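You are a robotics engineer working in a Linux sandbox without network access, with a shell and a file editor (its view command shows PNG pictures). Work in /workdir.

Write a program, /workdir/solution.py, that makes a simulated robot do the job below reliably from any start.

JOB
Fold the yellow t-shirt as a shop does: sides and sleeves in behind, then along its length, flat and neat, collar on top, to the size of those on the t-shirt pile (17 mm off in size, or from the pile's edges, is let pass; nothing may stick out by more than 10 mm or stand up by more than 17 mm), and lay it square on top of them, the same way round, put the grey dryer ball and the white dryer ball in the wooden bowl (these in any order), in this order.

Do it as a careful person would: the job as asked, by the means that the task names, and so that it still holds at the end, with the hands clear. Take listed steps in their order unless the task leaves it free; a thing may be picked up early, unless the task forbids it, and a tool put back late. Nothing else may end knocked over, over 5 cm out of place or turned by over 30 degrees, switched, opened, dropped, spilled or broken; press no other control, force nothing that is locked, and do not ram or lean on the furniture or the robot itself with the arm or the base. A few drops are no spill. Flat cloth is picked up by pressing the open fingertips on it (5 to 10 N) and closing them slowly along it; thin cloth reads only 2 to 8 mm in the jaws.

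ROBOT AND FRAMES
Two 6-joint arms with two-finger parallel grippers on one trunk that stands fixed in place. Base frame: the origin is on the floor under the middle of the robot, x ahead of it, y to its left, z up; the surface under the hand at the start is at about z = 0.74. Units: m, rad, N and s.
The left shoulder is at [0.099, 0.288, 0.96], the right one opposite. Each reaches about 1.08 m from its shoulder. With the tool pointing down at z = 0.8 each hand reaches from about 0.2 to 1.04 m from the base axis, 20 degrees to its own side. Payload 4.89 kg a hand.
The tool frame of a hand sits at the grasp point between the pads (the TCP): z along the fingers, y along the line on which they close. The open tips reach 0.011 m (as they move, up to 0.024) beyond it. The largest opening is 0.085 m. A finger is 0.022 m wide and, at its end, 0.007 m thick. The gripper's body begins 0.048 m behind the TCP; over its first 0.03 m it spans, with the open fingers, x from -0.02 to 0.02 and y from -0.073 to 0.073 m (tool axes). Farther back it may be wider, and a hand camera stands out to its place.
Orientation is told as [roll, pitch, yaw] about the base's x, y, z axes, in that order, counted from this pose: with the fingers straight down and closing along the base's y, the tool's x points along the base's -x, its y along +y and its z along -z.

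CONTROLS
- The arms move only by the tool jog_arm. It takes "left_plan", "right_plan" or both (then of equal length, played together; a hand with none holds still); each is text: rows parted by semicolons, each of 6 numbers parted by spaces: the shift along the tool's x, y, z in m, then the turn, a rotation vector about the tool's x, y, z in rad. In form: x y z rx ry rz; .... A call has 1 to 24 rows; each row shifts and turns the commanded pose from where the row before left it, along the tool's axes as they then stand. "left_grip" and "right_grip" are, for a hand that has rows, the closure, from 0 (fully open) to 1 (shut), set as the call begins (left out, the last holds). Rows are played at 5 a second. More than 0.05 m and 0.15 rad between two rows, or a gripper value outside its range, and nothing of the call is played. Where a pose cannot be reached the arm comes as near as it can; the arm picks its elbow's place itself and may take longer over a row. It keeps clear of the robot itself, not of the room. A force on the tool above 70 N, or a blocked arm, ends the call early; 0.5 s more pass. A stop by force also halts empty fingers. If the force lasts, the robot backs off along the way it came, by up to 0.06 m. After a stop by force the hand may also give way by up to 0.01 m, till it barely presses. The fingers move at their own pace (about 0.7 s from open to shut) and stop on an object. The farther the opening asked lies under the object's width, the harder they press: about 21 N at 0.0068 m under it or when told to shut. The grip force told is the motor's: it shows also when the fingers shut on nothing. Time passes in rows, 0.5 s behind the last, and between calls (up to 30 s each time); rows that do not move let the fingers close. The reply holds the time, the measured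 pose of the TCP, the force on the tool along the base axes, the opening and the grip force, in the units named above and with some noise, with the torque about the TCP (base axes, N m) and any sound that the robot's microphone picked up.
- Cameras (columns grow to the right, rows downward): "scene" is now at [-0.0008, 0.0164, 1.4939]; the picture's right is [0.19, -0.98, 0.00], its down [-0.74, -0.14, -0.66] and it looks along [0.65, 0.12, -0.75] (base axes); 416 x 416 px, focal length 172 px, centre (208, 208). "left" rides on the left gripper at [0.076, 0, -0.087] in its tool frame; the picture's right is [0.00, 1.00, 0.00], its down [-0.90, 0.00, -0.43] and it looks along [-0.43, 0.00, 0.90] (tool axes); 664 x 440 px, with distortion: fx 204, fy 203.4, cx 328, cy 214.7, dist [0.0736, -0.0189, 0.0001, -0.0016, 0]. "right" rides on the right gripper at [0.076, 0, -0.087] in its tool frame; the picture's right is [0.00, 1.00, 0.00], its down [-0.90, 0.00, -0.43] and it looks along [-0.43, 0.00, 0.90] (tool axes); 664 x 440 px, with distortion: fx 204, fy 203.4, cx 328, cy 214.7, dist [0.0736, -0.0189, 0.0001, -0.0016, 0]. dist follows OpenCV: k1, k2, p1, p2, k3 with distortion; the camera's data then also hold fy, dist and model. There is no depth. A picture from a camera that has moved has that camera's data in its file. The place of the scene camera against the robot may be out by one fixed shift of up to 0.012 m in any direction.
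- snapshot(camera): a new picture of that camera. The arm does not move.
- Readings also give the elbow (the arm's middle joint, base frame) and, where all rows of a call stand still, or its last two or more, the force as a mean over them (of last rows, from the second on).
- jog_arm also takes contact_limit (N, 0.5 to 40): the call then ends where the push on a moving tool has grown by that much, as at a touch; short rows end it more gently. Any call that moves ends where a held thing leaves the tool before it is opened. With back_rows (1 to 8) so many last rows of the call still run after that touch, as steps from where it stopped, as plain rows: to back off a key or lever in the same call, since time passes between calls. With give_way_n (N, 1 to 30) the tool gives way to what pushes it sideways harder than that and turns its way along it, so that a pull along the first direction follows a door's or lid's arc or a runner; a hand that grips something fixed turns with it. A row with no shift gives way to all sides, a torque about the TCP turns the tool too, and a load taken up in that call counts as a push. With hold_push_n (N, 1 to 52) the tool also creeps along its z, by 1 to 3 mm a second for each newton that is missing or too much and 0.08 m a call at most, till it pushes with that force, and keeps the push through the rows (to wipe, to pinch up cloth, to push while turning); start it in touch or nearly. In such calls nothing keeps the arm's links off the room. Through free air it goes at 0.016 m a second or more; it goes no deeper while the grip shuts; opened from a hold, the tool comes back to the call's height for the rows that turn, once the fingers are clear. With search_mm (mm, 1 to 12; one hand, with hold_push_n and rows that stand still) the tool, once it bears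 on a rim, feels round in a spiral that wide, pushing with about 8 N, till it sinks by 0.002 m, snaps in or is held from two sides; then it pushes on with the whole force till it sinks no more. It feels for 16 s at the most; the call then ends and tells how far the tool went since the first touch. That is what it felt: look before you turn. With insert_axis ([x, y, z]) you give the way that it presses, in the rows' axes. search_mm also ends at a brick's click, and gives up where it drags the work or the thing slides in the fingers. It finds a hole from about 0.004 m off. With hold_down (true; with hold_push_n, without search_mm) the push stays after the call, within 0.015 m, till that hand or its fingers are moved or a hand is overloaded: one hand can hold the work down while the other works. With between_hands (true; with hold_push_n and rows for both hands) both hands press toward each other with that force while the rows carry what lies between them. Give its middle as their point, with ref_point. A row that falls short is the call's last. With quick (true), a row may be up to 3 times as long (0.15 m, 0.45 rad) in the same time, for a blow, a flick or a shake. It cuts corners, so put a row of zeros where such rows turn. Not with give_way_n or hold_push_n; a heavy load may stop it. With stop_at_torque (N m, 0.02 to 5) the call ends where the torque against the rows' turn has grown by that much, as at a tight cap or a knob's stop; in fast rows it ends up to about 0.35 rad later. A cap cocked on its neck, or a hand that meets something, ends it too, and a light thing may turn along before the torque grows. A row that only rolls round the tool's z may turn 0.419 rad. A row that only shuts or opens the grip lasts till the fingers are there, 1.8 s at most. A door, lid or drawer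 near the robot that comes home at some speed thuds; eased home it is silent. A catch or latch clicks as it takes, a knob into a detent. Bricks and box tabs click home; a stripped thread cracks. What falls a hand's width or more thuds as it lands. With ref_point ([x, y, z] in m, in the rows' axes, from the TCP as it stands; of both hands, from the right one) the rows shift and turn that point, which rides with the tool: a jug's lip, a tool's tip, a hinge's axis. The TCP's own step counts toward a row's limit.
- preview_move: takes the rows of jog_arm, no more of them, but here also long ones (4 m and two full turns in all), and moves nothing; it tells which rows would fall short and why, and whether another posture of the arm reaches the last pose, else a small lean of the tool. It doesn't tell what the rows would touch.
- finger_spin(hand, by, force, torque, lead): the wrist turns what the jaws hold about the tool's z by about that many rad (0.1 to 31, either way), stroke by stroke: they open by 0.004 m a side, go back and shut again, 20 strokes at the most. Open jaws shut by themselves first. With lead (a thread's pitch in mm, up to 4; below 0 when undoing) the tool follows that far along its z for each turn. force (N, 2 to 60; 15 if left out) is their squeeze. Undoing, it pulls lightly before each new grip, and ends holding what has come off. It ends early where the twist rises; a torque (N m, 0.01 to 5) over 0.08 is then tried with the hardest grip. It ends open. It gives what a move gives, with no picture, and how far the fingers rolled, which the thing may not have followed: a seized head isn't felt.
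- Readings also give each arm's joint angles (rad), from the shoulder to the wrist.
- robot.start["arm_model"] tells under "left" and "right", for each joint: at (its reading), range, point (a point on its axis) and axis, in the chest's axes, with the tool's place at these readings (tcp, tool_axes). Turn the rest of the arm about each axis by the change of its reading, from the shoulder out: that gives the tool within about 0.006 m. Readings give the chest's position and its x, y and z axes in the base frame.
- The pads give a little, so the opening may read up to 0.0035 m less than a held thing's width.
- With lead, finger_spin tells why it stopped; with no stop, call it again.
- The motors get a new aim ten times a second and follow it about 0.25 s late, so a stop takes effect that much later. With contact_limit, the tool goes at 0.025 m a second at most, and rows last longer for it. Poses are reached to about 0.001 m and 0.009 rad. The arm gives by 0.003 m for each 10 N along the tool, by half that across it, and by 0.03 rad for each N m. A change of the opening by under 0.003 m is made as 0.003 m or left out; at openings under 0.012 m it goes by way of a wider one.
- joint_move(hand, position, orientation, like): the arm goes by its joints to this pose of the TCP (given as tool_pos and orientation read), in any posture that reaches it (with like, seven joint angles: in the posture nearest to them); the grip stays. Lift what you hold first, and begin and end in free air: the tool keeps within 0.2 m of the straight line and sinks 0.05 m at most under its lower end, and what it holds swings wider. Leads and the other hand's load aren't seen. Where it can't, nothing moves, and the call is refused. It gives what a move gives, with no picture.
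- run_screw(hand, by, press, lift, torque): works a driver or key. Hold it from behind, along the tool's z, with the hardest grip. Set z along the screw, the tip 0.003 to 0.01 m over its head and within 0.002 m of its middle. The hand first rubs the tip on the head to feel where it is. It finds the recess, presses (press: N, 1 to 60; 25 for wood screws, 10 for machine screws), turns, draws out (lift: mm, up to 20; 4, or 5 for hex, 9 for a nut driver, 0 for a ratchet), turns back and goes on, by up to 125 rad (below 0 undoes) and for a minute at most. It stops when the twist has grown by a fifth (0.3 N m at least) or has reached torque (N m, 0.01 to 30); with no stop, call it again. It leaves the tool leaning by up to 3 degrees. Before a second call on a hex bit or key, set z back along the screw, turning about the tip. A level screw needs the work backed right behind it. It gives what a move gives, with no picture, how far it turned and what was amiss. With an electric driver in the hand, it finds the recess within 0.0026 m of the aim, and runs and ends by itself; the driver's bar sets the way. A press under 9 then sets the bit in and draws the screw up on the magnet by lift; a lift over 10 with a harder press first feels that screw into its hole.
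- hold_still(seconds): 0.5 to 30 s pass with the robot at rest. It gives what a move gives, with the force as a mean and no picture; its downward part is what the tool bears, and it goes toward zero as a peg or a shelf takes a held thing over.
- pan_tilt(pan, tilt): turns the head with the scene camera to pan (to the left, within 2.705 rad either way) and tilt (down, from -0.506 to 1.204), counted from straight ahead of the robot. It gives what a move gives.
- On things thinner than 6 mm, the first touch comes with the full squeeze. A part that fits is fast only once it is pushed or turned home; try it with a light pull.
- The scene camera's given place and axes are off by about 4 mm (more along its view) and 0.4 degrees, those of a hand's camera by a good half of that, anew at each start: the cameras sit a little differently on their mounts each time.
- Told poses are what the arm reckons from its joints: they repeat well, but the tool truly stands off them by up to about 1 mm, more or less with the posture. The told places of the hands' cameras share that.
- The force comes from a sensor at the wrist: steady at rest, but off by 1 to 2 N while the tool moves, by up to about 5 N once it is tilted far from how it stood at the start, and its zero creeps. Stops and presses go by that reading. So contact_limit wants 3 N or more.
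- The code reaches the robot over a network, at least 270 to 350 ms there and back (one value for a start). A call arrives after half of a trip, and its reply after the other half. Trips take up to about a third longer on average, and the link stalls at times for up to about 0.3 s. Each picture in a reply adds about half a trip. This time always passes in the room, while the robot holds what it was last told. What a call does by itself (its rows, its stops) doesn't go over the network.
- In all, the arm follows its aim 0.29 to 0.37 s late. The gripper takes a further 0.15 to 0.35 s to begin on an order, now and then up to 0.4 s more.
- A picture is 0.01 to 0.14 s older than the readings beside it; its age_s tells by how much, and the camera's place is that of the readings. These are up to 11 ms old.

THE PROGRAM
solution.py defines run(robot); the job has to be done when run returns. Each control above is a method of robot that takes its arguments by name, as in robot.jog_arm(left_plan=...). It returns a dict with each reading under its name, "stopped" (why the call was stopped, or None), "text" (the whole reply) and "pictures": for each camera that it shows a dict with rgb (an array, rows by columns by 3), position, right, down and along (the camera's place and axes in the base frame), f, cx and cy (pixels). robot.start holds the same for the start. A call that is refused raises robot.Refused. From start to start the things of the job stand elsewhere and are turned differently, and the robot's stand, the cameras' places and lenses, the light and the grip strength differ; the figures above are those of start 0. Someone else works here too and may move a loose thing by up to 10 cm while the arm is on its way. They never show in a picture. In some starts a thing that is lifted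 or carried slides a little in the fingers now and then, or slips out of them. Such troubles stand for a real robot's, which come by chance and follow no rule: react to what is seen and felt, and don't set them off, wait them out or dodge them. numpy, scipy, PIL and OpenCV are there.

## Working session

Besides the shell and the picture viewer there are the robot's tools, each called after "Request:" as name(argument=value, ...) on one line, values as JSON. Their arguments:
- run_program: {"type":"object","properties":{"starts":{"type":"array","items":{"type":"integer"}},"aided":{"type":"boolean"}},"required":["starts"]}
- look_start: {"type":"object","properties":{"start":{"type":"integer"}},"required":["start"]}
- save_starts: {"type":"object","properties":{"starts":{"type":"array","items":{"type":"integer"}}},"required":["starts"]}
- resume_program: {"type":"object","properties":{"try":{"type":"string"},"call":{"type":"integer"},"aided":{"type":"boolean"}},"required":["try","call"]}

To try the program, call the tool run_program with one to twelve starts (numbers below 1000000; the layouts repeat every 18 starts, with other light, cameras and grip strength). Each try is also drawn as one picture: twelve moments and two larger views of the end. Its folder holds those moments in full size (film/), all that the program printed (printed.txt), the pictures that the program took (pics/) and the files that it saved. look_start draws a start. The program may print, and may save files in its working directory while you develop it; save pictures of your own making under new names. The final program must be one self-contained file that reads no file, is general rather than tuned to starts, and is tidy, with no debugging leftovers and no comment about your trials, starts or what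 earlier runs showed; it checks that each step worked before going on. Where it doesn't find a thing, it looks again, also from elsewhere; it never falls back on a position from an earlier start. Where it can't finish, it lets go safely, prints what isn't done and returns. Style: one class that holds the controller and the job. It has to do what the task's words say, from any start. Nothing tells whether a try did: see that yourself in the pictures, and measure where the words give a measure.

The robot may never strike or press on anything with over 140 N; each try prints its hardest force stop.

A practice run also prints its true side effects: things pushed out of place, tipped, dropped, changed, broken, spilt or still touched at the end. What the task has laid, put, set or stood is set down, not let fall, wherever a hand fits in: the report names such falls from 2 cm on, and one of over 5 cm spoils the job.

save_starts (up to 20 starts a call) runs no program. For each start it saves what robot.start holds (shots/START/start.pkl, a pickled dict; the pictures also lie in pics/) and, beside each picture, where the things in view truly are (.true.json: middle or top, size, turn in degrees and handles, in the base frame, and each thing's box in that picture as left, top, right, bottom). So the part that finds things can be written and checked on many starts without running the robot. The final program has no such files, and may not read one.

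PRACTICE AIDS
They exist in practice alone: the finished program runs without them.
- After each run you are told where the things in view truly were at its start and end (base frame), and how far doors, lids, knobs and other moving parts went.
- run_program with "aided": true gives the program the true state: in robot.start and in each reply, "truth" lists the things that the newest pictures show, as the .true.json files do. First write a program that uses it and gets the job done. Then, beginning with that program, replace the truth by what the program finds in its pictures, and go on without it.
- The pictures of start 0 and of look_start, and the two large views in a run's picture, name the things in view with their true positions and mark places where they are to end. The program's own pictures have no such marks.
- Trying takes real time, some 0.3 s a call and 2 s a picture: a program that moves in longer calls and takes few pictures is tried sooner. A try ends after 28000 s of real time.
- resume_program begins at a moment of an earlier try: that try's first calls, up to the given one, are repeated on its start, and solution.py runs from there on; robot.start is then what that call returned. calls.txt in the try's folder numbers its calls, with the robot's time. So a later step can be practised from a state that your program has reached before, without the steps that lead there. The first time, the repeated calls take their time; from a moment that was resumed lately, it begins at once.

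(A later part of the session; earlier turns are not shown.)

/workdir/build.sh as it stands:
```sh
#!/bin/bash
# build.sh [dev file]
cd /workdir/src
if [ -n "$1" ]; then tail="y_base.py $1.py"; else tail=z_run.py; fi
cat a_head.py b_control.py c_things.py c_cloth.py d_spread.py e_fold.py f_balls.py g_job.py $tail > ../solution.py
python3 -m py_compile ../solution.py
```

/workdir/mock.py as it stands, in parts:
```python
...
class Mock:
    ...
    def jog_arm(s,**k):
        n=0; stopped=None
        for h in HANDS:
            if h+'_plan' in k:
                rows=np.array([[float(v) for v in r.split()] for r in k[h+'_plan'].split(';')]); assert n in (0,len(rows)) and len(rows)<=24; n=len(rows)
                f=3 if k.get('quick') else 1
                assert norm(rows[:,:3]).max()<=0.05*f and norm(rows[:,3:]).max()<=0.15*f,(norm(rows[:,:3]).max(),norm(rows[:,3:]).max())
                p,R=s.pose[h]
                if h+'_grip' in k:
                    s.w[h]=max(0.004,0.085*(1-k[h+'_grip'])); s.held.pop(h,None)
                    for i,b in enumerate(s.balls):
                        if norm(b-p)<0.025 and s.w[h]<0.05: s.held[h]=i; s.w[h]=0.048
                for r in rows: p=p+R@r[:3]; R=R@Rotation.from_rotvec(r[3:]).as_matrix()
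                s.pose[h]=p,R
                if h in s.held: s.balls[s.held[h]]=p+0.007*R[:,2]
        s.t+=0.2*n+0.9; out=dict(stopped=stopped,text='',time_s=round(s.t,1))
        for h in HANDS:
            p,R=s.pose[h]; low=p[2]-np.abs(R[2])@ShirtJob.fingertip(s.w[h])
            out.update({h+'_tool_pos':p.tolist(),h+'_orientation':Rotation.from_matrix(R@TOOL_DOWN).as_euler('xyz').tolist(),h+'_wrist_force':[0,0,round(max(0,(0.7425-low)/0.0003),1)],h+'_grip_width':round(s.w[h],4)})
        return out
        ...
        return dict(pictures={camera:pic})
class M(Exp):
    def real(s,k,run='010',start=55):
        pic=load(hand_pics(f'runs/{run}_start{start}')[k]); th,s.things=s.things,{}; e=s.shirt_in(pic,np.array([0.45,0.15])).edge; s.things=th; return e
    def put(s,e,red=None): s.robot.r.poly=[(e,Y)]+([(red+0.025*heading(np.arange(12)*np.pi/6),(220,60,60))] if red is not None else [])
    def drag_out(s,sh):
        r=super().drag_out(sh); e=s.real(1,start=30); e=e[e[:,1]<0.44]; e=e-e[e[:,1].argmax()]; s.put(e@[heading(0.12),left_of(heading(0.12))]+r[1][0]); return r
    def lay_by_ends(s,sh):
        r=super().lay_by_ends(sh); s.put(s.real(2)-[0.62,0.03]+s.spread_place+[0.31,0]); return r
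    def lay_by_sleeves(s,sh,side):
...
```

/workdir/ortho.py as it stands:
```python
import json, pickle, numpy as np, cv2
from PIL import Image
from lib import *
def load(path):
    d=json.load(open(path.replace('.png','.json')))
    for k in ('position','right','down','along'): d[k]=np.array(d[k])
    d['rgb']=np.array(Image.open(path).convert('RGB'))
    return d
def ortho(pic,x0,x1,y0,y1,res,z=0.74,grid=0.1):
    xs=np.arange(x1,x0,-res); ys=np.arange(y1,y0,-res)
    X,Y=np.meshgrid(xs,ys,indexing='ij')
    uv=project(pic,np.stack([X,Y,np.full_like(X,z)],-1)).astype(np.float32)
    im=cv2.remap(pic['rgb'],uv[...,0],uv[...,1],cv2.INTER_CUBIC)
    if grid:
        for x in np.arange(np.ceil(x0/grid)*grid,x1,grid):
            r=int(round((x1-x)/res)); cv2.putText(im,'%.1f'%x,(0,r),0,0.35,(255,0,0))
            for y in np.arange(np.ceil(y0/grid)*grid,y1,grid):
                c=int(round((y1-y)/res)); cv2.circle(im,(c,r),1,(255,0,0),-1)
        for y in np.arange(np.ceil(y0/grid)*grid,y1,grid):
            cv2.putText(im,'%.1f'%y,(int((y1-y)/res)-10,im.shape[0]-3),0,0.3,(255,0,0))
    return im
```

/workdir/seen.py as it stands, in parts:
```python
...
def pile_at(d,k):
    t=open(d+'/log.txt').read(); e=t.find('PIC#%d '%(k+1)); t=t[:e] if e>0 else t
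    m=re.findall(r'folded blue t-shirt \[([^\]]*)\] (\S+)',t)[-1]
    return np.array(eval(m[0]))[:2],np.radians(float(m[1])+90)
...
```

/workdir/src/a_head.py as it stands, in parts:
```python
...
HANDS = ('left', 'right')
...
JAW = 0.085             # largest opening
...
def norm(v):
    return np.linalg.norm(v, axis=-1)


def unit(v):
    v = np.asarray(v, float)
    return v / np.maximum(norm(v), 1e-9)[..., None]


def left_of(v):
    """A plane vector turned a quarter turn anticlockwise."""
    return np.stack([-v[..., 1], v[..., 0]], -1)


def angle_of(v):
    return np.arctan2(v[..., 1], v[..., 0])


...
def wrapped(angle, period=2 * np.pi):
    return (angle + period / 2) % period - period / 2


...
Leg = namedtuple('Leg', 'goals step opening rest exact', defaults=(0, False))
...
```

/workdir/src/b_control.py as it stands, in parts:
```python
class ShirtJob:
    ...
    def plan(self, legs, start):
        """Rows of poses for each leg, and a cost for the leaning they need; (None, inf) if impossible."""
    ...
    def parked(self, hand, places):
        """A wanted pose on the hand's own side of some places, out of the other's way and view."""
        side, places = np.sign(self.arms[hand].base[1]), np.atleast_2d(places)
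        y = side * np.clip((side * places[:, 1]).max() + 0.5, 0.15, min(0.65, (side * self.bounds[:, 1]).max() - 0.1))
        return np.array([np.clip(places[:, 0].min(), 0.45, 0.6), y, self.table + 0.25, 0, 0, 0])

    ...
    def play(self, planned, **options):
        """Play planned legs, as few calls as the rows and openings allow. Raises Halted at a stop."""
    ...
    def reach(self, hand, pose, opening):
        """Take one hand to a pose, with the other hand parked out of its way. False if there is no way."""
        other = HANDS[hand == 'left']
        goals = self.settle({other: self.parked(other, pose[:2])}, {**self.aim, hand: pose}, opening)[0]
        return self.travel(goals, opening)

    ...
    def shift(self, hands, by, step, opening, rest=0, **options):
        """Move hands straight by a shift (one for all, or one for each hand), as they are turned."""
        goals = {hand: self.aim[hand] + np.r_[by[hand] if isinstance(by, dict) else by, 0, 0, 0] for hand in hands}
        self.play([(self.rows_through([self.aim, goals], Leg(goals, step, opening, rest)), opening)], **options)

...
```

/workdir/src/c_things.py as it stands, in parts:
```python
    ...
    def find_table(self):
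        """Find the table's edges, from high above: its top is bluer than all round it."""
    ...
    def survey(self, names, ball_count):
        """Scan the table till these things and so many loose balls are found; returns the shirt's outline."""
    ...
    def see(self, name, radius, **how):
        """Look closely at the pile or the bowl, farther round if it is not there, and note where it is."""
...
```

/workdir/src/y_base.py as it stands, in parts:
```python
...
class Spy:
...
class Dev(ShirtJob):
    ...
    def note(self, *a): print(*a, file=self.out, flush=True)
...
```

```bash
cd /workdir; cat > src/y_push.py <<'E'

class Exp(Dev):
    cap = 200
    def push(self, goal, lean, height, opening, off=0.0):
        thing = self.things.pop('pile'); side = np.sign(left_of(thing.axis) @ (goal.middle - thing.middle))
        line = [(thing, 0.03, 0.1, 0.1), (thing, 0.03, height, 0.03)] + [(thing._replace(middle=thing.middle + k * (goal.middle - thing.middle), axis=unit(thing.axis + k * (goal.axis - thing.axis))), 0.0, height, 0.015) for k in (0.1, 0.4, 0.7, 1.0)] + [(goal, 0.03, height + 0.002, 0.03), (goal, 0.04, 0.13, 0.04)]
        stroke = [(at.middle + off * at.axis - side * left_of(at.axis) * (at.half[1] + gap), h, at.axis, -lean * side * left_of(at.axis), step) for at, gap, h, step in line]
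        for hand, flip in itertools.product(HANDS[::-1], (0, 1)):
            first = angle_of(stroke[0][2]); turn = wrapped(first + (flip - 0.5) * np.pi)
            legs = [Leg({hand: np.r_[place, self.table + h, turn + wrapped(angle_of(l) - first), ln]}, step, opening, 0, True) for place, h, l, ln, step in stroke]
            start = {other: self.parked(other, [thing.middle, goal.middle]) for other in HANDS} | legs[0].goals
            planned = self.plan(legs[1:], start)[0]
            if planned and self.reach(hand, start[hand], opening):
                F = []
                try:
                    for leg in planned[:5]: self.play([leg]); F.append(self.reply[hand + '_wrist_force'])
                except Halted as e: F.append(str(e)[:60])
                self.note('PUSH side %+d lean %.2f h %.3f off %.2f' % (side, lean, height, off), F)
                self.shift([hand], np.r_[-0.03 * side * left_of(goal.axis), 0.002], 0.03, opening); self.shift([hand], [0, 0, 0.12], 0.04, opening)
                break
        self.things['pile'] = goal
        self.see('pile', 0.17); p = self.things['pile']
        self.note('RESULT', (p.middle - goal.middle).round(3), round(np.degrees(angle_of(p.axis) - angle_of(goal.axis)), 1))
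    def job(self, start):
        self.find_table(); self.survey(['pile', 'bowl'], 2); self.see('pile', 0.17); home = self.things['pile']
        i = STARTS.index(start) if start in STARTS else 0
        for k in range(3):
            lean, height = VAR[(i // 2 + 2 * k + (k == 2)) % 6]
            self.push(self.pile_at(-0.42)._replace(middle=np.array([home.middle[0], -0.42])), lean, height, JAW)
            self.push(home, lean, height, JAW, -0.015)
STARTS = [7, 13, 25, 31, 43, 49, 61, 67, 79, 85, 97, 103]
VAR = [(0.45, 0.004), (0.45, 0.001), (0.25, 0.002), (0.25, 0.006), (0.45, 0.009), (0.1, 0.002)]
E
./build.sh y_push; export OMP_NUM_THREADS=1 OPENBLAS_NUM_THREADS=1; python3 - <<'E'
import re
s=open('mock.py').read()
s=s[:s.index('class M(Exp)')]
exec(s)
for n in (7,13):
    out=open('v/m.txt','w'); m=Mock(n); m.poly=[]; c=Exp(Spy(m,out)); c.out=out; c.t0=time.time()
    try: c.job(n)
    except Halted as e: print('halt',e)
    print(open('v/m.txt').read().count('PUSH'), m.t)
E
```

```text
halt the pile is not where it was
1 30.600000000000005
halt the pile is not where it was
1 32.800000000000004
```

Request:
run_program(starts=[7,13,25,31,43,49,61,67,79,85,97,103], aided=true)

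```text
start 7: the program ran to its end; ended at 131 s after 69 calls; force stops 0; side effects: none; picture: runs/024_start7/film.png
truly, at the start (base frame, m): yellow t-shirt middle [0.409, 0.011, 0.766], its own corners (two of the hem, then the upper outer ends) [[0.428, 0.007, 0.741], [0.386, 0.059, 0.741], [0.359, 0.092, 0.745], [0.485, -0.052, 0.741]], the middle of its top edge [0.393, 0.125, 0.741], 24% lying open; grey dryer ball middle [0.721, -0.731, 0.765], turned -97.0 degrees; bowl top [0.577, 0.045, 0.746], turned -90.0 degrees; white dryer ball middle [0.624, -0.74, 0.765], turned -127.0 degrees; wooden bowl middle [0.577, 0.045, 0.763], turned -90.0 degrees; folded blue t-shirt middle [0.419, -0.775, 0.771], turned -78.0 degrees; folded green t-shirt middle [0.421, -0.777, 0.75], turned -80.0 degrees
truly, at the end (base frame, m): yellow t-shirt middle [0.409, 0.011, 0.766], its own corners (two of the hem, then the upper outer ends) [[0.428, 0.007, 0.741], [0.386, 0.059, 0.741], [0.359, 0.092, 0.745], [0.485, -0.052, 0.741]], the middle of its top edge [0.393, 0.125, 0.741], 24% lying open; grey dryer ball middle [0.721, -0.731, 0.765], turned -97.0 degrees; bowl top [0.577, 0.045, 0.746], turned -90.0 degrees; white dryer ball middle [0.624, -0.74, 0.765], turned -127.0 degrees; folded blue t-shirt middle [0.432, -0.779, 0.771], turned -81.0 degrees; folded green t-shirt middle [0.434, -0.776, 0.75], turned -80.0 degrees; wooden bowl middle [0.577, 0.045, 0.763], turned -90.0 degrees

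start 13: the program ran to its end; ended at 128 s after 69 calls; force stops 0; side effects: none; picture: runs/024_start13/film.png
truly, at the start (base frame, m): yellow t-shirt middle [0.61, -0.05, 0.766], its own corners (two of the hem, then the upper outer ends) [[0.626, -0.058, 0.741], [0.599, 0.003, 0.741], [0.58, 0.041, 0.745], [0.668, -0.13, 0.741]], the middle of its top edge [0.621, 0.065, 0.741], 24% lying open; grey dryer ball middle [0.812, -0.723, 0.765], turned -58.0 degrees; bowl top [0.851, 0.019, 0.746], turned -88.0 degrees; white dryer ball middle [0.809, -0.824, 0.765], turned -102.0 degrees; wooden bowl middle [0.851, 0.019, 0.763], turned -88.0 degrees
truly, at the end (base frame, m): yellow t-shirt middle [0.61, -0.05, 0.766], its own corners (two of the hem, then the upper outer ends) [[0.626, -0.058, 0.741], [0.599, 0.003, 0.741], [0.58, 0.041, 0.745], [0.668, -0.13, 0.741]], the middle of its top edge [0.621, 0.065, 0.741], 24% lying open; grey dryer ball middle [0.812, -0.723, 0.765], turned -58.0 degrees; bowl top [0.851, 0.019, 0.746], turned -88.0 degrees; white dryer ball middle [0.809, -0.824, 0.765], turned -102.0 degrees; folded blue t-shirt middle [0.601, -0.811, 0.771], turned -90.0 degrees; folded green t-shirt middle [0.604, -0.814, 0.75], turned -90.0 degrees; wooden bowl middle [0.851, 0.019, 0.763], turned -88.0 degrees

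start 25: the program ran to its end; ended at 119 s after 69 calls; force stops 1, the hardest at 70 N; side effects: sk pile was pushed out of place; picture: runs/024_start25/film.png
truly, at the start (base frame, m): yellow t-shirt middle [0.409, 0.011, 0.766], its own corners (two of the hem, then the upper outer ends) [[0.428, 0.007, 0.741], [0.386, 0.059, 0.741], [0.359, 0.092, 0.745], [0.485, -0.052, 0.741]], the middle of its top edge [0.393, 0.125, 0.741], 24% lying open; grey dryer ball middle [0.721, -0.731, 0.765], turned -97.0 degrees; bowl top [0.577, 0.045, 0.746], turned -90.0 degrees; white dryer ball middle [0.624, -0.74, 0.765], turned -127.0 degrees; wooden bowl middle [0.577, 0.045, 0.763], turned -90.0 degrees; folded blue t-shirt middle [0.419, -0.775, 0.771], turned -78.0 degrees; folded green t-shirt middle [0.421, -0.777, 0.75], turned -80.0 degrees
truly, at the end (base frame, m): yellow t-shirt middle [0.409, 0.011, 0.766], its own corners (two of the hem, then the upper outer ends) [[0.428, 0.007, 0.741], [0.386, 0.059, 0.741], [0.359, 0.092, 0.745], [0.485, -0.052, 0.741]], the middle of its top edge [0.393, 0.125, 0.741], 24% lying open; grey dryer ball middle [0.721, -0.731, 0.765], turned -97.0 degrees; bowl top [0.577, 0.045, 0.746], turned -90.0 degrees; white dryer ball middle [0.624, -0.74, 0.765], turned -127.0 degrees; folded blue t-shirt middle [0.437, -0.705, 0.771], turned -68.0 degrees; folded green t-shirt middle [0.434, -0.691, 0.75], turned -69.0 degrees; wooden bowl middle [0.577, 0.045, 0.763], turned -90.0 degrees

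start 31: the program ran to its end; ended at 97 s after 53 calls; force stops 0; side effects: sk pile was pushed out of place; picture: runs/024_start31/film.png
truly, at the start (base frame, m): yellow t-shirt middle [0.61, -0.05, 0.766], its own corners (two of the hem, then the upper outer ends) [[0.626, -0.058, 0.741], [0.599, 0.002, 0.741], [0.58, 0.041, 0.745], [0.668, -0.13, 0.741]], the middle of its top edge [0.621, 0.065, 0.741], 24% lying open; grey dryer ball middle [0.812, -0.723, 0.765], turned -58.0 degrees; bowl top [0.851, 0.019, 0.746], turned -88.0 degrees; white dryer ball middle [0.808, -0.824, 0.765], turned -102.0 degrees; folded blue t-shirt middle [0.605, -0.811, 0.771], turned -88.0 degrees; folded green t-shirt middle [0.604, -0.818, 0.75], turned -91.0 degrees; wooden bowl middle [0.851, 0.019, 0.763], turned -88.0 degrees
truly, at the end (base frame, m): yellow t-shirt middle [0.61, -0.05, 0.766], its own corners (two of the hem, then the upper outer ends) [[0.626, -0.058, 0.741], [0.599, 0.002, 0.741], [0.58, 0.041, 0.745], [0.668, -0.13, 0.741]], the middle of its top edge [0.621, 0.065, 0.741], 24% lying open; grey dryer ball middle [0.812, -0.723, 0.765], turned -58.0 degrees; bowl top [0.851, 0.019, 0.746], turned -88.0 degrees; white dryer ball middle [0.808, -0.824, 0.765], turned -102.0 degrees; wooden bowl middle [0.851, 0.019, 0.763], turned -88.0 degrees

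start 43: the program ran to its end; ended at 71 s after 43 calls; force stops 0; side effects: sk pile was pushed out of place; sk pile was pushed out of place; picture: runs/024_start43/film.png
truly, at the start (base frame, m): yellow t-shirt middle [0.409, 0.011, 0.766], its own corners (two of the hem, then the upper outer ends) [[0.428, 0.007, 0.741], [0.386, 0.059, 0.741], [0.359, 0.092, 0.745], [0.485, -0.052, 0.741]], the middle of its top edge [0.393, 0.125, 0.741], 24% lying open; grey dryer ball middle [0.721, -0.731, 0.765], turned -97.0 degrees; bowl top [0.577, 0.045, 0.746], turned -90.0 degrees; white dryer ball middle [0.624, -0.74, 0.765], turned -127.0 degrees; wooden bowl middle [0.577, 0.045, 0.763], turned -90.0 degrees; folded blue t-shirt middle [0.419, -0.775, 0.771], turned -78.0 degrees; folded green t-shirt middle [0.421, -0.777, 0.75], turned -80.0 degrees
truly, at the end (base frame, m): yellow t-shirt middle [0.409, 0.011, 0.766], its own corners (two of the hem, then the upper outer ends) [[0.428, 0.007, 0.741], [0.386, 0.059, 0.741], [0.359, 0.092, 0.745], [0.485, -0.052, 0.741]], the middle of its top edge [0.393, 0.125, 0.741], 24% lying open; grey dryer ball middle [0.721, -0.731, 0.765], turned -97.0 degrees; bowl top [0.577, 0.045, 0.746], turned -90.0 degrees; white dryer ball middle [0.624, -0.74, 0.765], turned -127.0 degrees; wooden bowl middle [0.577, 0.045, 0.763], turned -90.0 degrees

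start 49: the program ran to its end; ended at 89 s after 47 calls; force stops 0; side effects: sk pile was pushed out of place; sk pile was pushed out of place; picture: runs/024_start49/film.png
truly, at the start (base frame, m): yellow t-shirt middle [0.61, -0.05, 0.766], its own corners (two of the hem, then the upper outer ends) [[0.626, -0.058, 0.741], [0.599, 0.003, 0.741], [0.58, 0.041, 0.745], [0.668, -0.13, 0.741]], the middle of its top edge [0.621, 0.065, 0.741], 24% lying open; grey dryer ball middle [0.812, -0.723, 0.765], turned -58.0 degrees; bowl top [0.851, 0.019, 0.746], turned -88.0 degrees; white dryer ball middle [0.809, -0.824, 0.765], turned -102.0 degrees
truly, at the end (base frame, m): yellow t-shirt middle [0.61, -0.05, 0.766], its own corners (two of the hem, then the upper outer ends) [[0.626, -0.058, 0.741], [0.599, 0.003, 0.741], [0.58, 0.041, 0.745], [0.668, -0.13, 0.741]], the middle of its top edge [0.621, 0.065, 0.741], 24% lying open; grey dryer ball middle [0.812, -0.723, 0.765], turned -58.0 degrees; bowl top [0.851, 0.019, 0.746], turned -88.0 degrees; white dryer ball middle [0.809, -0.824, 0.765], turned -102.0 degrees; folded green t-shirt middle [0.622, -0.677, 0.75], turned -68.0 degrees; folded blue t-shirt middle [0.65, -0.785, 0.767], turned -62.0 degrees; wooden bowl middle [0.851, 0.019, 0.763], turned -88.0 degrees

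start 61: the program ran to its end; ended at 124 s after 69 calls; force stops 0; side effects: none; picture: runs/024_start61/film.png
truly, at the start (base frame, m): yellow t-shirt middle [0.409, 0.011, 0.766], its own corners (two of the hem, then the upper outer ends) [[0.428, 0.007, 0.741], [0.386, 0.059, 0.741], [0.359, 0.092, 0.745], [0.485, -0.052, 0.741]], the middle of its top edge [0.393, 0.125, 0.741], 24% lying open; grey dryer ball middle [0.721, -0.731, 0.765], turned -97.0 degrees; bowl top [0.577, 0.045, 0.746], turned -90.0 degrees; white dryer ball middle [0.624, -0.74, 0.765], turned -127.0 degrees; wooden bowl middle [0.577, 0.045, 0.763], turned -90.0 degrees
truly, at the end (base frame, m): yellow t-shirt middle [0.409, 0.011, 0.766], its own corners (two of the hem, then the upper outer ends) [[0.428, 0.007, 0.741], [0.386, 0.059, 0.741], [0.359, 0.092, 0.745], [0.485, -0.052, 0.741]], the middle of its top edge [0.393, 0.125, 0.741], 24% lying open; grey dryer ball middle [0.721, -0.731, 0.765], turned -97.0 degrees; bowl top [0.577, 0.045, 0.746], turned -90.0 degrees; white dryer ball middle [0.624, -0.74, 0.765], turned -127.0 degrees; folded blue t-shirt middle [0.436, -0.772, 0.771], turned -77.0 degrees; folded green t-shirt middle [0.438, -0.768, 0.75], turned -80.0 degrees; wooden bowl middle [0.577, 0.045, 0.763], turned -90.0 degrees

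start 67: the program ran to its end; ended at 129 s after 69 calls; force stops 0; side effects: none; picture: runs/024_start67/film.png
truly, at the start (base frame, m): yellow t-shirt middle [0.61, -0.05, 0.766], its own corners (two of the hem, then the upper outer ends) [[0.626, -0.058, 0.741], [0.599, 0.002, 0.741], [0.58, 0.041, 0.745], [0.668, -0.13, 0.741]], the middle of its top edge [0.621, 0.065, 0.741], 24% lying open; grey dryer ball middle [0.812, -0.723, 0.765], turned -58.0 degrees; bowl top [0.851, 0.019, 0.746], turned -88.0 degrees; white dryer ball middle [0.808, -0.824, 0.765], turned -102.0 degrees; folded blue t-shirt middle [0.605, -0.811, 0.771], turned -88.0 degrees; folded green t-shirt middle [0.604, -0.818, 0.75], turned -91.0 degrees; wooden bowl middle [0.851, 0.019, 0.763], turned -88.0 degrees
truly, at the end (base frame, m): yellow t-shirt middle [0.61, -0.05, 0.766], its own corners (two of the hem, then the upper outer ends) [[0.626, -0.058, 0.741], [0.599, 0.002, 0.741], [0.58, 0.041, 0.745], [0.668, -0.13, 0.741]], the middle of its top edge [0.621, 0.065, 0.741], 24% lying open; grey dryer ball middle [0.812, -0.723, 0.765], turned -58.0 degrees; bowl top [0.851, 0.019, 0.746], turned -88.0 degrees; white dryer ball middle [0.808, -0.824, 0.765], turned -102.0 degrees; folded blue t-shirt middle [0.615, -0.811, 0.771], turned -90.0 degrees; folded green t-shirt middle [0.616, -0.815, 0.75], turned -90.0 degrees; wooden bowl middle [0.851, 0.019, 0.763], turned -88.0 degrees

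start 79: the program ran to its end; ended at 47 s after 29 calls; force stops 1, the hardest at 70 N; side effects: sk pile was pushed out of place; picture: runs/024_start79/film.png
truly, at the start (base frame, m): yellow t-shirt middle [0.409, 0.011, 0.766], its own corners (two of the hem, then the upper outer ends) [[0.428, 0.007, 0.741], [0.386, 0.059, 0.741], [0.359, 0.092, 0.745], [0.485, -0.052, 0.741]], the middle of its top edge [0.393, 0.125, 0.741], 24% lying open; grey dryer ball middle [0.721, -0.731, 0.765], turned -97.0 degrees; bowl top [0.577, 0.045, 0.746], turned -90.0 degrees; white dryer ball middle [0.624, -0.74, 0.765], turned -127.0 degrees; folded blue t-shirt middle [0.419, -0.775, 0.771], turned -78.0 degrees; folded green t-shirt middle [0.421, -0.777, 0.75], turned -80.0 degrees; wooden bowl middle [0.577, 0.045, 0.763], turned -90.0 degrees
truly, at the end (base frame, m): yellow t-shirt middle [0.409, 0.011, 0.766], its own corners (two of the hem, then the upper outer ends) [[0.428, 0.007, 0.741], [0.386, 0.059, 0.741], [0.359, 0.092, 0.745], [0.485, -0.052, 0.741]], the middle of its top edge [0.393, 0.125, 0.741], 24% lying open; grey dryer ball middle [0.721, -0.731, 0.765], turned -97.0 degrees; bowl top [0.577, 0.045, 0.746], turned -90.0 degrees; white dryer ball middle [0.624, -0.74, 0.765], turned -127.0 degrees; wooden bowl middle [0.577, 0.045, 0.763], turned -90.0 degrees

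start 85: the program ran to its end; ended at 124 s after 69 calls; force stops 0; side effects: none; picture: runs/024_start85/film.png
truly, at the start (base frame, m): yellow t-shirt middle [0.61, -0.05, 0.766], its own corners (two of the hem, then the upper outer ends) [[0.626, -0.058, 0.741], [0.599, 0.002, 0.741], [0.58, 0.041, 0.745], [0.668, -0.13, 0.741]], the middle of its top edge [0.621, 0.065, 0.741], 24% lying open; grey dryer ball middle [0.812, -0.723, 0.765], turned -58.0 degrees; bowl top [0.851, 0.019, 0.746], turned -88.0 degrees; white dryer ball middle [0.808, -0.824, 0.765], turned -102.0 degrees; folded blue t-shirt middle [0.605, -0.811, 0.771], turned -88.0 degrees; folded green t-shirt middle [0.604, -0.818, 0.75], turned -91.0 degrees; wooden bowl middle [0.851, 0.019, 0.763], turned -88.0 degrees
truly, at the end (base frame, m): yellow t-shirt middle [0.61, -0.05, 0.766], its own corners (two of the hem, then the upper outer ends) [[0.626, -0.058, 0.741], [0.599, 0.002, 0.741], [0.58, 0.041, 0.745], [0.668, -0.13, 0.741]], the middle of its top edge [0.621, 0.065, 0.741], 24% lying open; grey dryer ball middle [0.812, -0.723, 0.765], turned -58.0 degrees; bowl top [0.851, 0.019, 0.746], turned -88.0 degrees; white dryer ball middle [0.808, -0.824, 0.765], turned -102.0 degrees; folded blue t-shirt middle [0.603, -0.812, 0.771], turned -90.0 degrees; folded green t-shirt middle [0.604, -0.816, 0.75], turned -91.0 degrees; wooden bowl middle [0.851, 0.019, 0.763], turned -88.0 degrees

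start 97: the program ran to its end; ended at 123 s after 70 calls; force stops 1, the hardest at 70 N; side effects: sk pile was pushed out of place; picture: runs/024_start97/film.png
truly, at the start (base frame, m): yellow t-shirt middle [0.409, 0.011, 0.766], its own corners (two of the hem, then the upper outer ends) [[0.428, 0.007, 0.741], [0.386, 0.059, 0.741], [0.359, 0.092, 0.745], [0.485, -0.052, 0.741]], the middle of its top edge [0.393, 0.125, 0.741], 24% lying open; grey dryer ball middle [0.721, -0.731, 0.765], turned -97.0 degrees; bowl top [0.577, 0.045, 0.746], turned -90.0 degrees; white dryer ball middle [0.624, -0.74, 0.765], turned -127.0 degrees; wooden bowl middle [0.577, 0.045, 0.763], turned -90.0 degrees; folded blue t-shirt middle [0.419, -0.775, 0.771], turned -78.0 degrees; folded green t-shirt middle [0.421, -0.777, 0.75], turned -80.0 degrees
truly, at the end (base frame, m): yellow t-shirt middle [0.409, 0.011, 0.766], its own corners (two of the hem, then the upper outer ends) [[0.428, 0.007, 0.741], [0.386, 0.059, 0.741], [0.359, 0.092, 0.745], [0.485, -0.052, 0.741]], the middle of its top edge [0.393, 0.125, 0.741], 24% lying open; grey dryer ball middle [0.721, -0.731, 0.765], turned -97.0 degrees; bowl top [0.577, 0.045, 0.746], turned -90.0 degrees; white dryer ball middle [0.624, -0.74, 0.765], turned -127.0 degrees; wooden bowl middle [0.577, 0.045, 0.763], turned -90.0 degrees

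start 103: the program ran to its end; ended at 127 s after 70 calls; force stops 1, the hardest at 70 N; side effects: sk pile was pushed out of place; picture: runs/024_start103/film.png
truly, at the start (base frame, m): yellow t-shirt middle [0.61, -0.05, 0.766], its own corners (two of the hem, then the upper outer ends) [[0.626, -0.058, 0.741], [0.599, 0.003, 0.741], [0.58, 0.041, 0.745], [0.668, -0.13, 0.741]], the middle of its top edge [0.621, 0.065, 0.741], 24% lying open; grey dryer ball middle [0.812, -0.723, 0.765], turned -58.0 degrees; bowl top [0.851, 0.019, 0.746], turned -88.0 degrees; white dryer ball middle [0.809, -0.824, 0.765], turned -102.0 degrees; folded blue t-shirt middle [0.605, -0.811, 0.771], turned -88.0 degrees; folded green t-shirt middle [0.604, -0.818, 0.75], turned -91.0 degrees; wooden bowl middle [0.851, 0.019, 0.763], turned -88.0 degrees
truly, at the end (base frame, m): yellow t-shirt middle [0.61, -0.05, 0.766], its own corners (two of the hem, then the upper outer ends) [[0.626, -0.058, 0.741], [0.599, 0.003, 0.741], [0.58, 0.041, 0.745], [0.668, -0.13, 0.741]], the middle of its top edge [0.621, 0.065, 0.741], 24% lying open; grey dryer ball middle [0.812, -0.723, 0.765], turned -58.0 degrees; bowl top [0.851, 0.019, 0.746], turned -88.0 degrees; white dryer ball middle [0.809, -0.824, 0.765], turned -102.0 degrees; wooden bowl middle [0.851, 0.019, 0.763], turned -88.0 degrees
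```

```bash
cd /workdir; for s in 7 13 25 31 43 49 61 67 79 85 97 103; do echo == $s; grep -E "^PUSH|^RESULT|Halted" runs/024_start$s/log.txt | sed -e 's/\], \[/|/g' -e 's/, / /g' | tr '\n' ' ' | sed 's/PUSH/\n/g' | cut -c1-200; echo; done
```

```text
== 7

 side +1 lean 0.45 h 0.004 off 0.00 [[0.5 -0.1 -1.2|1.6 -0.4 -0.1|0.7 -3.3 2.8|0.5 -2.2 3.0|0.0 -3.1 5.4]] RESULT [-0.006  0.005] 8.0 
 side -1 lean 0.45 h 0.004 off -0.01 [[0.1 0.7 0.6|-1.6 2.5 3.1|-0.1 5.6 9.1|0.6 8.0 13.4|1.5 11.8 19.3]] RESULT [0.019 0.019] 17.0 
 side +1 lean 0.25 h 0.002 off 0.00 [[0.1 0.1 -0.4|1.3 -0.1 -0.8|0.3 -0.5 -1.5|0.8 -0.6 -1.5|1.0 -1.5 -1.0]] RESULT [-0.02   0.002] 3.7 
 side -1 lean 0.25 h 0.002 off -0.01 [[-0.4 -0.4 -0.6|-0.4 1.6 0.9|-0.4 1.0 -0.2|-0.4 0.8 0.0|-0.5 1.0 -0.9]] RESULT [0.009 0.001] -1.4 
 side +1 lean 0.10 h 0.002 off 0.00 [[0.6 0.1 -0.7|0.3 -0.7 -1.1|0.2 -1.1 -0.2|0.8 -0.6 -1.5|0.3 -0.5 -0.7]] RESULT [-0.01   0.007] 1.8 
 side -1 lean 0.10 h 0.002 off -0.01 [[-0.1 0.2 0.1|-0.4 1.3 0.4|-0.4 1.0 -0.3|0.7 1.8 0.1|-0.4 1.1 -0.5]] RESULT [ 0.01  -0.001] -3.1 

== 13

 side +1 lean 0.45 h 0.004 off 0.00 [[0.1 -0.1 1.6|0.0 -0.9 1.2|-0.6 -3.3 6.0|-0.8 -5.2 8.4|-1.3 -4.2 8.2]] RESULT [0.002 0.01 ] 8.8 
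 side -1 lean 0.45 h 0.004 off -0.01 [[0.0 -1.0 -0.4|0.0 2.7 3.7|-0.6 4.7 7.4|1.0 6.7 13.3|0.7 10.4 18.4]] RESULT [0.018 0.017] 13.7 
 side +1 lean 0.25 h 0.002 off 0.00 [[-0.1 -0.1 1.2|0.1 -0.8 0.6|0.4 -1.1 0.4|0.4 -1.2 0.8|0.1 -1.4 1.1]] RESULT [-0.008  0.005] 2.5 
 side -1 lean 0.25 h 0.002 off -0.01 [[0.2 -0.4 0.0|0.0 0.5 -0.5|-0.1 0.6 0.5|-0.2 1.1 0.2|0.0 0.1 -0.1]] RESULT [0.002 0.002] -1.8 
 side +1 lean 0.10 h 0.002 off 0.00 [[0.3 -0.2 0.9|0.1 -1.4 0.6|0.2 -1.2 0.5|-0.2 -1.5 0.6|0.1 -1.4 0.2]] RESULT [-0.006  0.011] 2.7 
 side -1 lean 0.10 h 0.002 off -0.01 [[0.0 -0.5 0.3|0.1 0.6 0.3|0.0 0.5 0.3|-0.2 0.9 0.2|-0.2 0.6 0.1]] RESULT [0.003 0.001] -2.1 

== 25

 side +1 lean 0.45 h 0.001 off 0.00 [[-0.6 -0.5 0.8|-0.1 -1.7 -0.1|-0.3 -1.2 0.5|0.2 -1.3 0.3|-0.2 -1.0 0.5]] RESULT [-0.014  0.002] 4.4 
 side -1 lean 0.45 h 0.001 off -0.01 [[0.4 0.6 1.5|0.1 1.8 1.3|0.0 1.7 0.7|1.3 0.4 0.6|0.3 1.6 1.1]] RESULT [0.015 0.007] 0.6 
 side +1 lean 0.25 h 0.006 off 0.00 [[0.3 -0.5 0.3|0.4 -1.0 -0.2|-0.3 -1.2 0.0|0.3 -0.9 -0.2|0.6 -0.9 -0.4]] RESULT [-0.011  0.005] 5.1 
 side -1 lean 0.25 h 0.006 off -0.01 [[0.6 0.6 1.2|1.0 1.8 0.4|-0.3 1.3 0.6|-0.3 2.1 1.1|0.7 1.2 -0.1]] RESULT [0.018 0.003] 0.9 
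 side +1 lean 0.45 h 0.004 off 0.00 [[-0.2 -0.4 0.3|-0.9 -1.1 1.5|-0.4 -1.3 1.5|-0.5 -3.2 4.4|0.1 -1.5 0.6]] RESULT [-0.011 -0.002] 4.4 
 side -1 lean 0.45 h 0.004 off -0.01 [[0.6 0.8 1.6|0.1 5.2 6.7|1.2 4.4 6.4|1.9 10.0 17.6] 'stopped in row 5 (right hand): the force on the tool passed '] RESULT [0.017 0.068] 9.7 

== 31

 side +1 lean 0.45 h 0.001 off 0.00 [[0.3 -0.2 0.3|0.4 -0.5 -0.3|-0.1 -0.2 -0.7|-0.3 -0.7 -0.3|0.1 -0.3 -0.7]] RESULT [-0.008  0.001] 4.6 
 side -1 lean 0.45 h 0.001 off -0.01 [[0.4 1.3 1.2|-0.5 2.1 1.9|0.2 1.9 1.2|-0.7 2.0 1.7|-0.1 2.3 1.2]] RESULT [0.008 0.003] 0.6 
 side +1 lean 0.25 h 0.006 off 0.00 [[0.4 0.4 0.5|-0.4 -0.3 0.9|0.1 -0.3 0.2|0.2 -0.1 -0.3|-0.1 -0.9 -0.1]] RESULT [-0.007  0.006] 5.0 
 side -1 lean 0.25 h 0.006 off -0.01 [[0.1 0.8 0.9|-0.5 4.9 6.4|-0.8 6.6 10.8|1.2 8.8 14.6|0.0 11.5 17.7]] RESULT [0.038 0.022] 24.7     raise Halted('the %s is not where it was' % name) <run_path>.Ha

== 43

 side +1 lean 0.25 h 0.002 off 0.00 [[-0.5 -0.2 0.8|-0.5 -0.8 0.1|-0.1 -0.5 0.0|-0.8 -0.8 0.7|-0.4 -1.0 0.4]] RESULT [-0.015  0.004] 5.4 
 side -1 lean 0.25 h 0.002 off -0.01 [[0.1 0.3 -0.7|-0.2 0.9 0.2|0.3 0.9 -0.4|-0.3 1.5 0.0|0.4 0.9 -0.5]] RESULT [0.014 0.003] 0.6 
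 side +1 lean 0.45 h 0.009 off 0.00 [[-0.9 0.5 1.0|-0.5 -3.6 5.1|-0.2 -11.1 18.8|-0.8 -9.3 17.9|-0.6 -9.6 18.6]] RESULT [-0.032 -0.014] 10.5     raise Halted('the %s is not where it was' % name) <run_

== 49

 side +1 lean 0.25 h 0.002 off 0.00 [[1.3 0.7 0.0|1.3 -1.3 0.6|0.3 -1.3 0.1|1.1 -0.8 0.1|0.8 -1.0 0.6]] RESULT [-0.008  0.003] 3.4 
 side -1 lean 0.25 h 0.002 off -0.01 [[1.1 0.7 0.1|0.6 2.4 0.4|0.9 1.7 0.1|2.1 1.0 -0.9|0.8 1.7 -0.1]] RESULT [0.007 0.001] -1.3 
 side +1 lean 0.45 h 0.009 off 0.00 [[0.7 -1.1 -0.1|0.0 -4.1 4.5|0.4 -2.1 4.3|-0.7 -3.7 4.0|0.8 -3.6 4.1]] RESULT [-0.     0.001] 2.0 
 side -1 lean 0.45 h 0.009 off -0.01 [[0.9 -0.1 -0.1|0.0 6.0 6.7|0.5 11.2 18.4|1.0 7.8 11.6|0.5 9.4 13.3]]     raise Halted(self.reply['stopped'] or 'a pose was out of reach') <run_path>.Halted: stopp

== 61

 side +1 lean 0.25 h 0.006 off 0.00 [[0.0 -0.1 0.3|0.2 -0.9 -0.1|0.1 -0.6 -0.2|-0.1 -0.5 0.2|0.0 -0.9 -0.5]] RESULT [-0.014  0.004] 4.4 
 side -1 lean 0.25 h 0.006 off -0.01 [[0.4 0.0 0.5|-0.1 1.1 1.1|-0.1 1.1 0.6|0.1 0.1 1.5|0.2 0.9 0.6]] RESULT [0.016 0.001] -0.2 
 side +1 lean 0.10 h 0.002 off 0.00 [[0.4 0.2 -0.2|0.3 -0.2 0.1|0.6 -0.6 0.0|0.3 -0.4 -0.2|0.3 -0.9 0.6]] RESULT [-0.01   0.005] 4.7 
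 side -1 lean 0.10 h 0.002 off -0.01 [[0.4 0.0 0.0|-0.2 0.8 0.2|0.0 0.7 0.2|0.1 1.0 0.2|-0.2 1.1 -0.1]] RESULT [ 0.018 -0.001] -0.0 
 side +1 lean 0.25 h 0.002 off 0.00 [[0.0 0.3 0.2|-0.1 0.3 -0.1|0.2 -0.3 0.4|0.1 -0.2 -0.6|0.2 -0.4 -0.4]] RESULT [-0.01  0.  ] 4.0 
 side -1 lean 0.25 h 0.002 off -0.01 [[0.0 0.0 0.4|0.4 0.4 0.3|0.7 0.9 0.3|0.6 0.6 0.1|0.2 0.5 0.3]] RESULT [ 0.016 -0.001] 0.8 

== 67

 side +1 lean 0.25 h 0.006 off 0.00 [[0.2 -0.6 -0.2|0.0 -0.8 -1.0|0.5 -0.9 -0.2|-0.6 -1.3 -0.8|-0.4 -0.7 -0.6]] RESULT [-0.008  0.005] 4.6 
 side -1 lean 0.25 h 0.006 off -0.01 [[0.2 0.5 1.2|0.1 1.0 0.3|0.3 0.6 1.2|0.1 1.0 1.5|0.4 0.8 1.4]] RESULT [ 0.008 -0.002] 0.5 
 side +1 lean 0.10 h 0.002 off 0.00 [[0.4 0.2 -0.1|0.0 -1.0 -0.2|-0.2 -1.0 0.0|0.0 -0.9 0.4|-0.6 -0.9 -0.3]] RESULT [-0.008  0.005] 4.0 
 side -1 lean 0.10 h 0.002 off -0.01 [[0.6 -0.4 0.8|0.3 0.4 0.1|-0.5 1.0 0.8|0.2 0.5 0.8|-0.5 0.4 0.5]] RESULT [ 0.007 -0.006] -0.3 
 side +1 lean 0.25 h 0.002 off 0.00 [[-0.4 -0.1 -0.1|0.0 -0.6 -0.9|-0.2 -1.8 0.1|0.1 -1.5 -0.4|-0.6 -1.3 -0.8]] RESULT [-0.006  0.001] 4.1 
 side -1 lean 0.25 h 0.002 off -0.01 [[-0.5 -0.4 0.5|0.6 1.0 0.3|0.3 0.4 0.8|-0.4 0.3 0.9|0.3 0.5 0.5]] RESULT [ 0.009 -0.   ] -2.4 

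== 79

 side +1 lean 0.45 h 0.009 off 0.00 [[-1.0 -0.1 0.1|-1.0 -2.1 1.9|-0.9 -1.7 1.2|-0.7 -1.3 0.1|-0.8 -2.6 3.1]] RESULT [-0.01   0.007] 4.3 
 side -1 lean 0.45 h 0.009 off -0.01 [[0.6 1.0 2.0|0.2 5.0 7.7] 'stopped in row 8 (right hand): the force on the tool passed ']     raise Halted('the %s is not where it was' % name) <run_path>.Halted:

== 85

 side +1 lean 0.45 h 0.009 off 0.00 [[0.6 -0.3 -1.9|0.8 -2.4 2.0|0.4 -3.1 1.2|-1.7 -7.3 8.9|-0.4 -13.9 21.6]] RESULT [-0.007 -0.013] 9.9 
 side -1 lean 0.45 h 0.009 off -0.01 [[0.3 0.5 1.3|-0.1 1.5 1.6|0.0 6.1 11.1|1.2 11.1 19.7|0.2 11.4 21.6]] RESULT [0.024 0.023] 11.2 
 side +1 lean 0.45 h 0.004 off 0.00 [[0.6 -0.7 -1.7|1.1 -1.1 -2.5|0.7 -1.7 -1.6|-0.1 -0.8 -2.4|0.1 -1.6 -1.4]] RESULT [-0.003 -0.001] 0.5 
 side -1 lean 0.45 h 0.004 off -0.01 [[-0.1 0.2 1.1|-0.1 1.0 1.2|-0.1 1.9 1.0|-0.5 1.3 1.6|0.3 1.1 1.2]] RESULT [-0.002  0.001] -3.4 
 side +1 lean 0.25 h 0.006 off 0.00 [[0.5 -0.2 -1.4|0.7 -0.8 -0.8|0.6 -0.8 -1.1|-0.5 -1.2 -0.6|-0.1 -0.6 -1.1]] RESULT [-0.003  0.003] 1.7 
 side -1 lean 0.25 h 0.006 off -0.01 [[-0.3 0.0 0.6|-0.5 1.5 2.1|0.3 0.8 0.8|0.7 0.8 0.9|-0.2 0.8 1.1]] RESULT [-0.  0.] -1.7 

== 97

 side +1 lean 0.10 h 0.002 off 0.00 [[0.2 0.3 0.2|0.1 -1.1 -0.3|-0.2 -1.2 0.1|0.4 -0.6 0.1|-0.2 -0.9 -0.2]] RESULT [-0.012  0.01 ] 5.4 
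 side -1 lean 0.10 h 0.002 off -0.01 [[-0.2 0.7 -0.4|0.2 1.2 0.1|-1.0 1.7 -0.3|-0.4 1.4 0.1|-0.1 1.8 -0.8]] RESULT [0.018 0.   ] 0.2 
 side +1 lean 0.45 h 0.001 off 0.00 [[-0.3 -0.4 0.0|-0.3 -0.9 -0.1|-0.2 -1.2 -0.2|-0.3 -1.5 -0.7|-0.3 -1.3 -0.5]] RESULT [-0.009 -0.001] 4.2 
 side -1 lean 0.45 h 0.001 off -0.01 [[-0.1 0.7 -0.2|0.1 2.6 1.0|-0.2 1.2 -0.5|0.0 1.6 -0.5|0.0 2.0 -0.5]] RESULT [0.015 0.005] -0.4 
 side +1 lean 0.45 h 0.009 off 0.00 [[-0.1 -0.8 0.2|0.6 -2.6 3.2|0.3 -8.0 10.9|-1.7 -10.2 27.5|-1.2 -12.1 22.7]] RESULT [-0.001 -0.02 ] 1.9 
 side -1 lean 0.45 h 0.009 off -0.01 [[0.1 0.6 -0.3|-0.3 1.5 -0.4|1.0 5.5 8.6] 'stopped in row 7 (right hand): the force on the tool passed '] RESULT [-0.001  0.138] -6.8 

== 103

 side +1 lean 0.10 h 0.002 off 0.00 [[0.2 -0.6 0.4|0.3 -1.0 0.7|-0.1 -1.1 -0.1|-0.3 -0.8 0.5|0.1 -0.8 0.0]] RESULT [-0.005  0.009] 4.8 
 side -1 lean 0.10 h 0.002 off -0.01 [[0.0 -0.5 0.4|-0.3 0.7 0.1|-0.2 0.7 -0.4|0.0 -0.1 0.3|0.0 0.4 0.5]] RESULT [ 0.008 -0.005] 0.3 
 side +1 lean 0.45 h 0.001 off 0.00 [[0.3 -0.5 0.3|0.2 -0.9 -0.6|0.0 -0.9 -0.2|-0.2 -0.8 -0.1|-0.3 -1.1 -0.1]] RESULT [-0.004 -0.003] 3.7 
 side -1 lean 0.45 h 0.001 off -0.01 [[-0.1 -0.2 -0.4|-0.5 0.1 -0.1|-1.0 0.9 0.0|0.5 0.2 -0.5|-0.4 0.6 -0.2]] RESULT [ 0.005 -0.001] -0.5 
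 side +1 lean 0.45 h 0.009 off 0.00 [[0.2 -0.1 0.1|-0.6 -2.1 2.9|-0.4 -1.5 2.4|0.2 -2.0 2.8|-0.1 -2.7 2.8]] RESULT [-0.003 -0.003] 2.2 
 side -1 lean 0.45 h 0.009 off -0.01 [[-0.4 -0.5 0.0|0.5 3.5 4.9|0.5 7.5 12.9] 'stopped in row 7 (right hand): the force on the tool passed '] RESULT [-0.006  0.154] -1.3 
```

```bash
cd /workdir; export OMP_NUM_THREADS=1 OPENBLAS_NUM_THREADS=1; python3 - <<'E'
import re,numpy as np
for s in [7,13,17,9,4,6,10,18]:
    L=open(f'runs/023_start{s}/log.txt').read().split('\n'); prev=None; out=[]
    def st(l): return float(l.split()[2]), np.array(eval(re.findall(r'own (\[\[.*?\]\])',l)[0])+[eval(re.findall(r'neck (\[.*?\])',l)[0])])[:,:2]
    for i,l in enumerate(L):
        if l.startswith('PAT'):
            a=st([x for x in L[:i] if 'shirt top' in x][-1]); b=st([x for x in L[i:] if 'shirt top' in x][0])
            F=re.findall(r' F(\S+)',L[i-2])
            out.append('%s: top %+.0f move %s F%s'%(l[4:],1000*(b[0]-a[0]),np.round(1000*(b[1]-a[1]).mean(0)),F))
    print(s,out)
E
grep -h -A4 "^ends" runs/023_start*/log.txt | grep "o0.040" | awk 'NR%2==1' | python3 -c "
import sys,re,numpy as np
for l in sys.stdin:
    P=[np.array(eval(x))[:2] for x in re.findall(r'\|[lr] (\[.*?\])',l)]
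    if len(P)==2: print(round(np.linalg.norm(P[0]-P[1]),3),end=' ')
"; cat stereo.py
```

```text
7 ["out 0.025 0.0: top +2 move [-3.  2.] F['0.7', '-0.9']", "press 0.035 0.03: top -1 move [-1. -0.] F['14.4', '9.9']"]
13 ["press 0.012 0.0: top -1 move [-8.  0.] F['8.4', '16.0']", "press 0.04 0.0: top -1 move [-2. -0.] F['10.1', '12.8']"]
17 ["half 0.025 0.0: top +0 move [0. 0.] F['0.1', '0.7']", "press 0.025 0.0: top -1 move [-1.  0.] F['5.7', '6.2']"]
9 ["out 0.025 0.0: top -1 move [-16. -13.] F['1.2', '0.9']", "press 0.035 0.03: top -1 move [ 0. -0.] F['8.4', '10.9']"]
4 ["press 0.025 0.0: top -3 move [-0.  1.] F['9.8', '11.0']", "out 0.025 0.0: top +0 move [-0. -0.] F['0.2', '0.2']"]
6 ["press 0.012 0.0: top -1 move [-7.  1.] F['8.1', '17.2']", "press 0.04 0.0: top +0 move [-9. -0.] F['16.0', '18.1']"]
10 ["half 0.025 0.0: top -2 move [0. 0.] F['0.8', '0.4']", "press 0.025 0.0: top -1 move [-2.  0.] F['7.2', '10.1']"]
18 ["press 0.025 0.0: top -3 move [-3. -6.] F['6.2', '15.5']", "out 0.025 0.0: top +2 move [-10. -10.] F['0.4', '0.3']"]
0.404 0.404 0.405 0.41 0.403 0.396 0.413 0.393 0.393 0.401 0.387 0.42 0.429 0.382 import sys,re,json
from lastpics import *
exec(open('src/a_head.py').read())
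def heights(a,b,mid,half,z0,z1,res=0.001,sig=5):
    s=np.arange(-half,half,res); X,Y=np.meshgrid(mid[0]-s,mid[1]-s,indexing='ij')
    def hp(p):
        g=p['rgb'].astype(np.float32).mean(2); g=np.log(g+5); return cv2.GaussianBlur(g,(0,0),0.7)-cv2.GaussianBlur(g,(0,0),2.5)
    A,B=hp(a),hp(b); Z=np.arange(z0,z1,0.001); C=[]; G=lambda x:cv2.GaussianBlur(x,(0,0),sig)
    for z in Z:
        P=np.dstack([X,Y,np.full_like(X,z)]); v=[]
        for p,im in ((a,A),(b,B)):
            uv=project(p,P).astype(np.float32); v.append(cv2.remap(im,uv[...,0],uv[...,1],cv2.INTER_CUBIC))
        C.append(G(v[0]*v[1])/np.sqrt(G(v[0]**2)*G(v[1]**2)+1e-12))
    C=np.array(C); H=Z[C.argmax(0)]; H=cv2.medianBlur(H.astype(np.float32),5)
    uv=project(a,np.dstack([X,Y,H])).astype(np.float32); rgb=cv2.remap(a['rgb'],uv[...,0],uv[...,1],cv2.INTER_LINEAR)
    return H,C.max(0),rgb,X,Y
def pile_of(d):
    m=re.findall(r'folded blue t-shirt \[([^\]]*)\] (\S+)',open(d+'/log.txt').read())[-1]
    return np.array(eval(m[0]))[:2],np.radians(float(m[1])+90)
def show(d,k,onpile,res=0.001,half=0.15):
    Hs=hand_pics(d); a,b=load(Hs[k]),load(Hs[k+1]); base=0.782 if onpile else 0.74
    v,u=np.nonzero(yellow(a['rgb'])); P=on_plane(a,np.c_[u,v][::7],base+0.01); mid=(P.max(0)+P.min(0))/2
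    if onpile: mid,ang=pile_of(d)
    H,c,rgb,X,Y=heights(a,b,mid,half,base-0.005,base+0.06,res,0.005/res)
    flat=cv2.remap(a['rgb'],*project(a,np.dstack([X,Y,np.full_like(X,base+0.014)])).astype(np.float32).transpose(2,0,1),cv2.INTER_LINEAR)
    col=cv2.applyColorMap(np.uint8(np.clip((H-base)/0.04,0,1)*255),cv2.COLORMAP_JET)[...,::-1].copy(); col[(yellow(flat)==0)|(c<0.25)]=0
    if onpile:
        u=heading(ang); box=np.array([mid+i*u*0.1145+j*left_of(u)*0.0945 for i,j in ((1,1),(1,-1),(-1,-1),(-1,1))])
        for im in (col,flat): cv2.polylines(im,[np.int32((mid+half-box)[:,::-1]/res)],True,(255,255,255) if im is col else (0,0,0),1)
    return flat,col
if __name__=='__main__':
    run=sys.argv[1]; ims=[];L=[]
    for s in eval(sys.argv[2]):
        for k,onp in eval(sys.argv[3]):
            ims+=list(show(f'runs/{run}_start{s}',k,onp,float(sys.argv[4]))); L+=['%d %d'%(s,k),'0..40mm']
    mont(ims,'v/a.png',cols=int(sys.argv[5]),labels=L)
```

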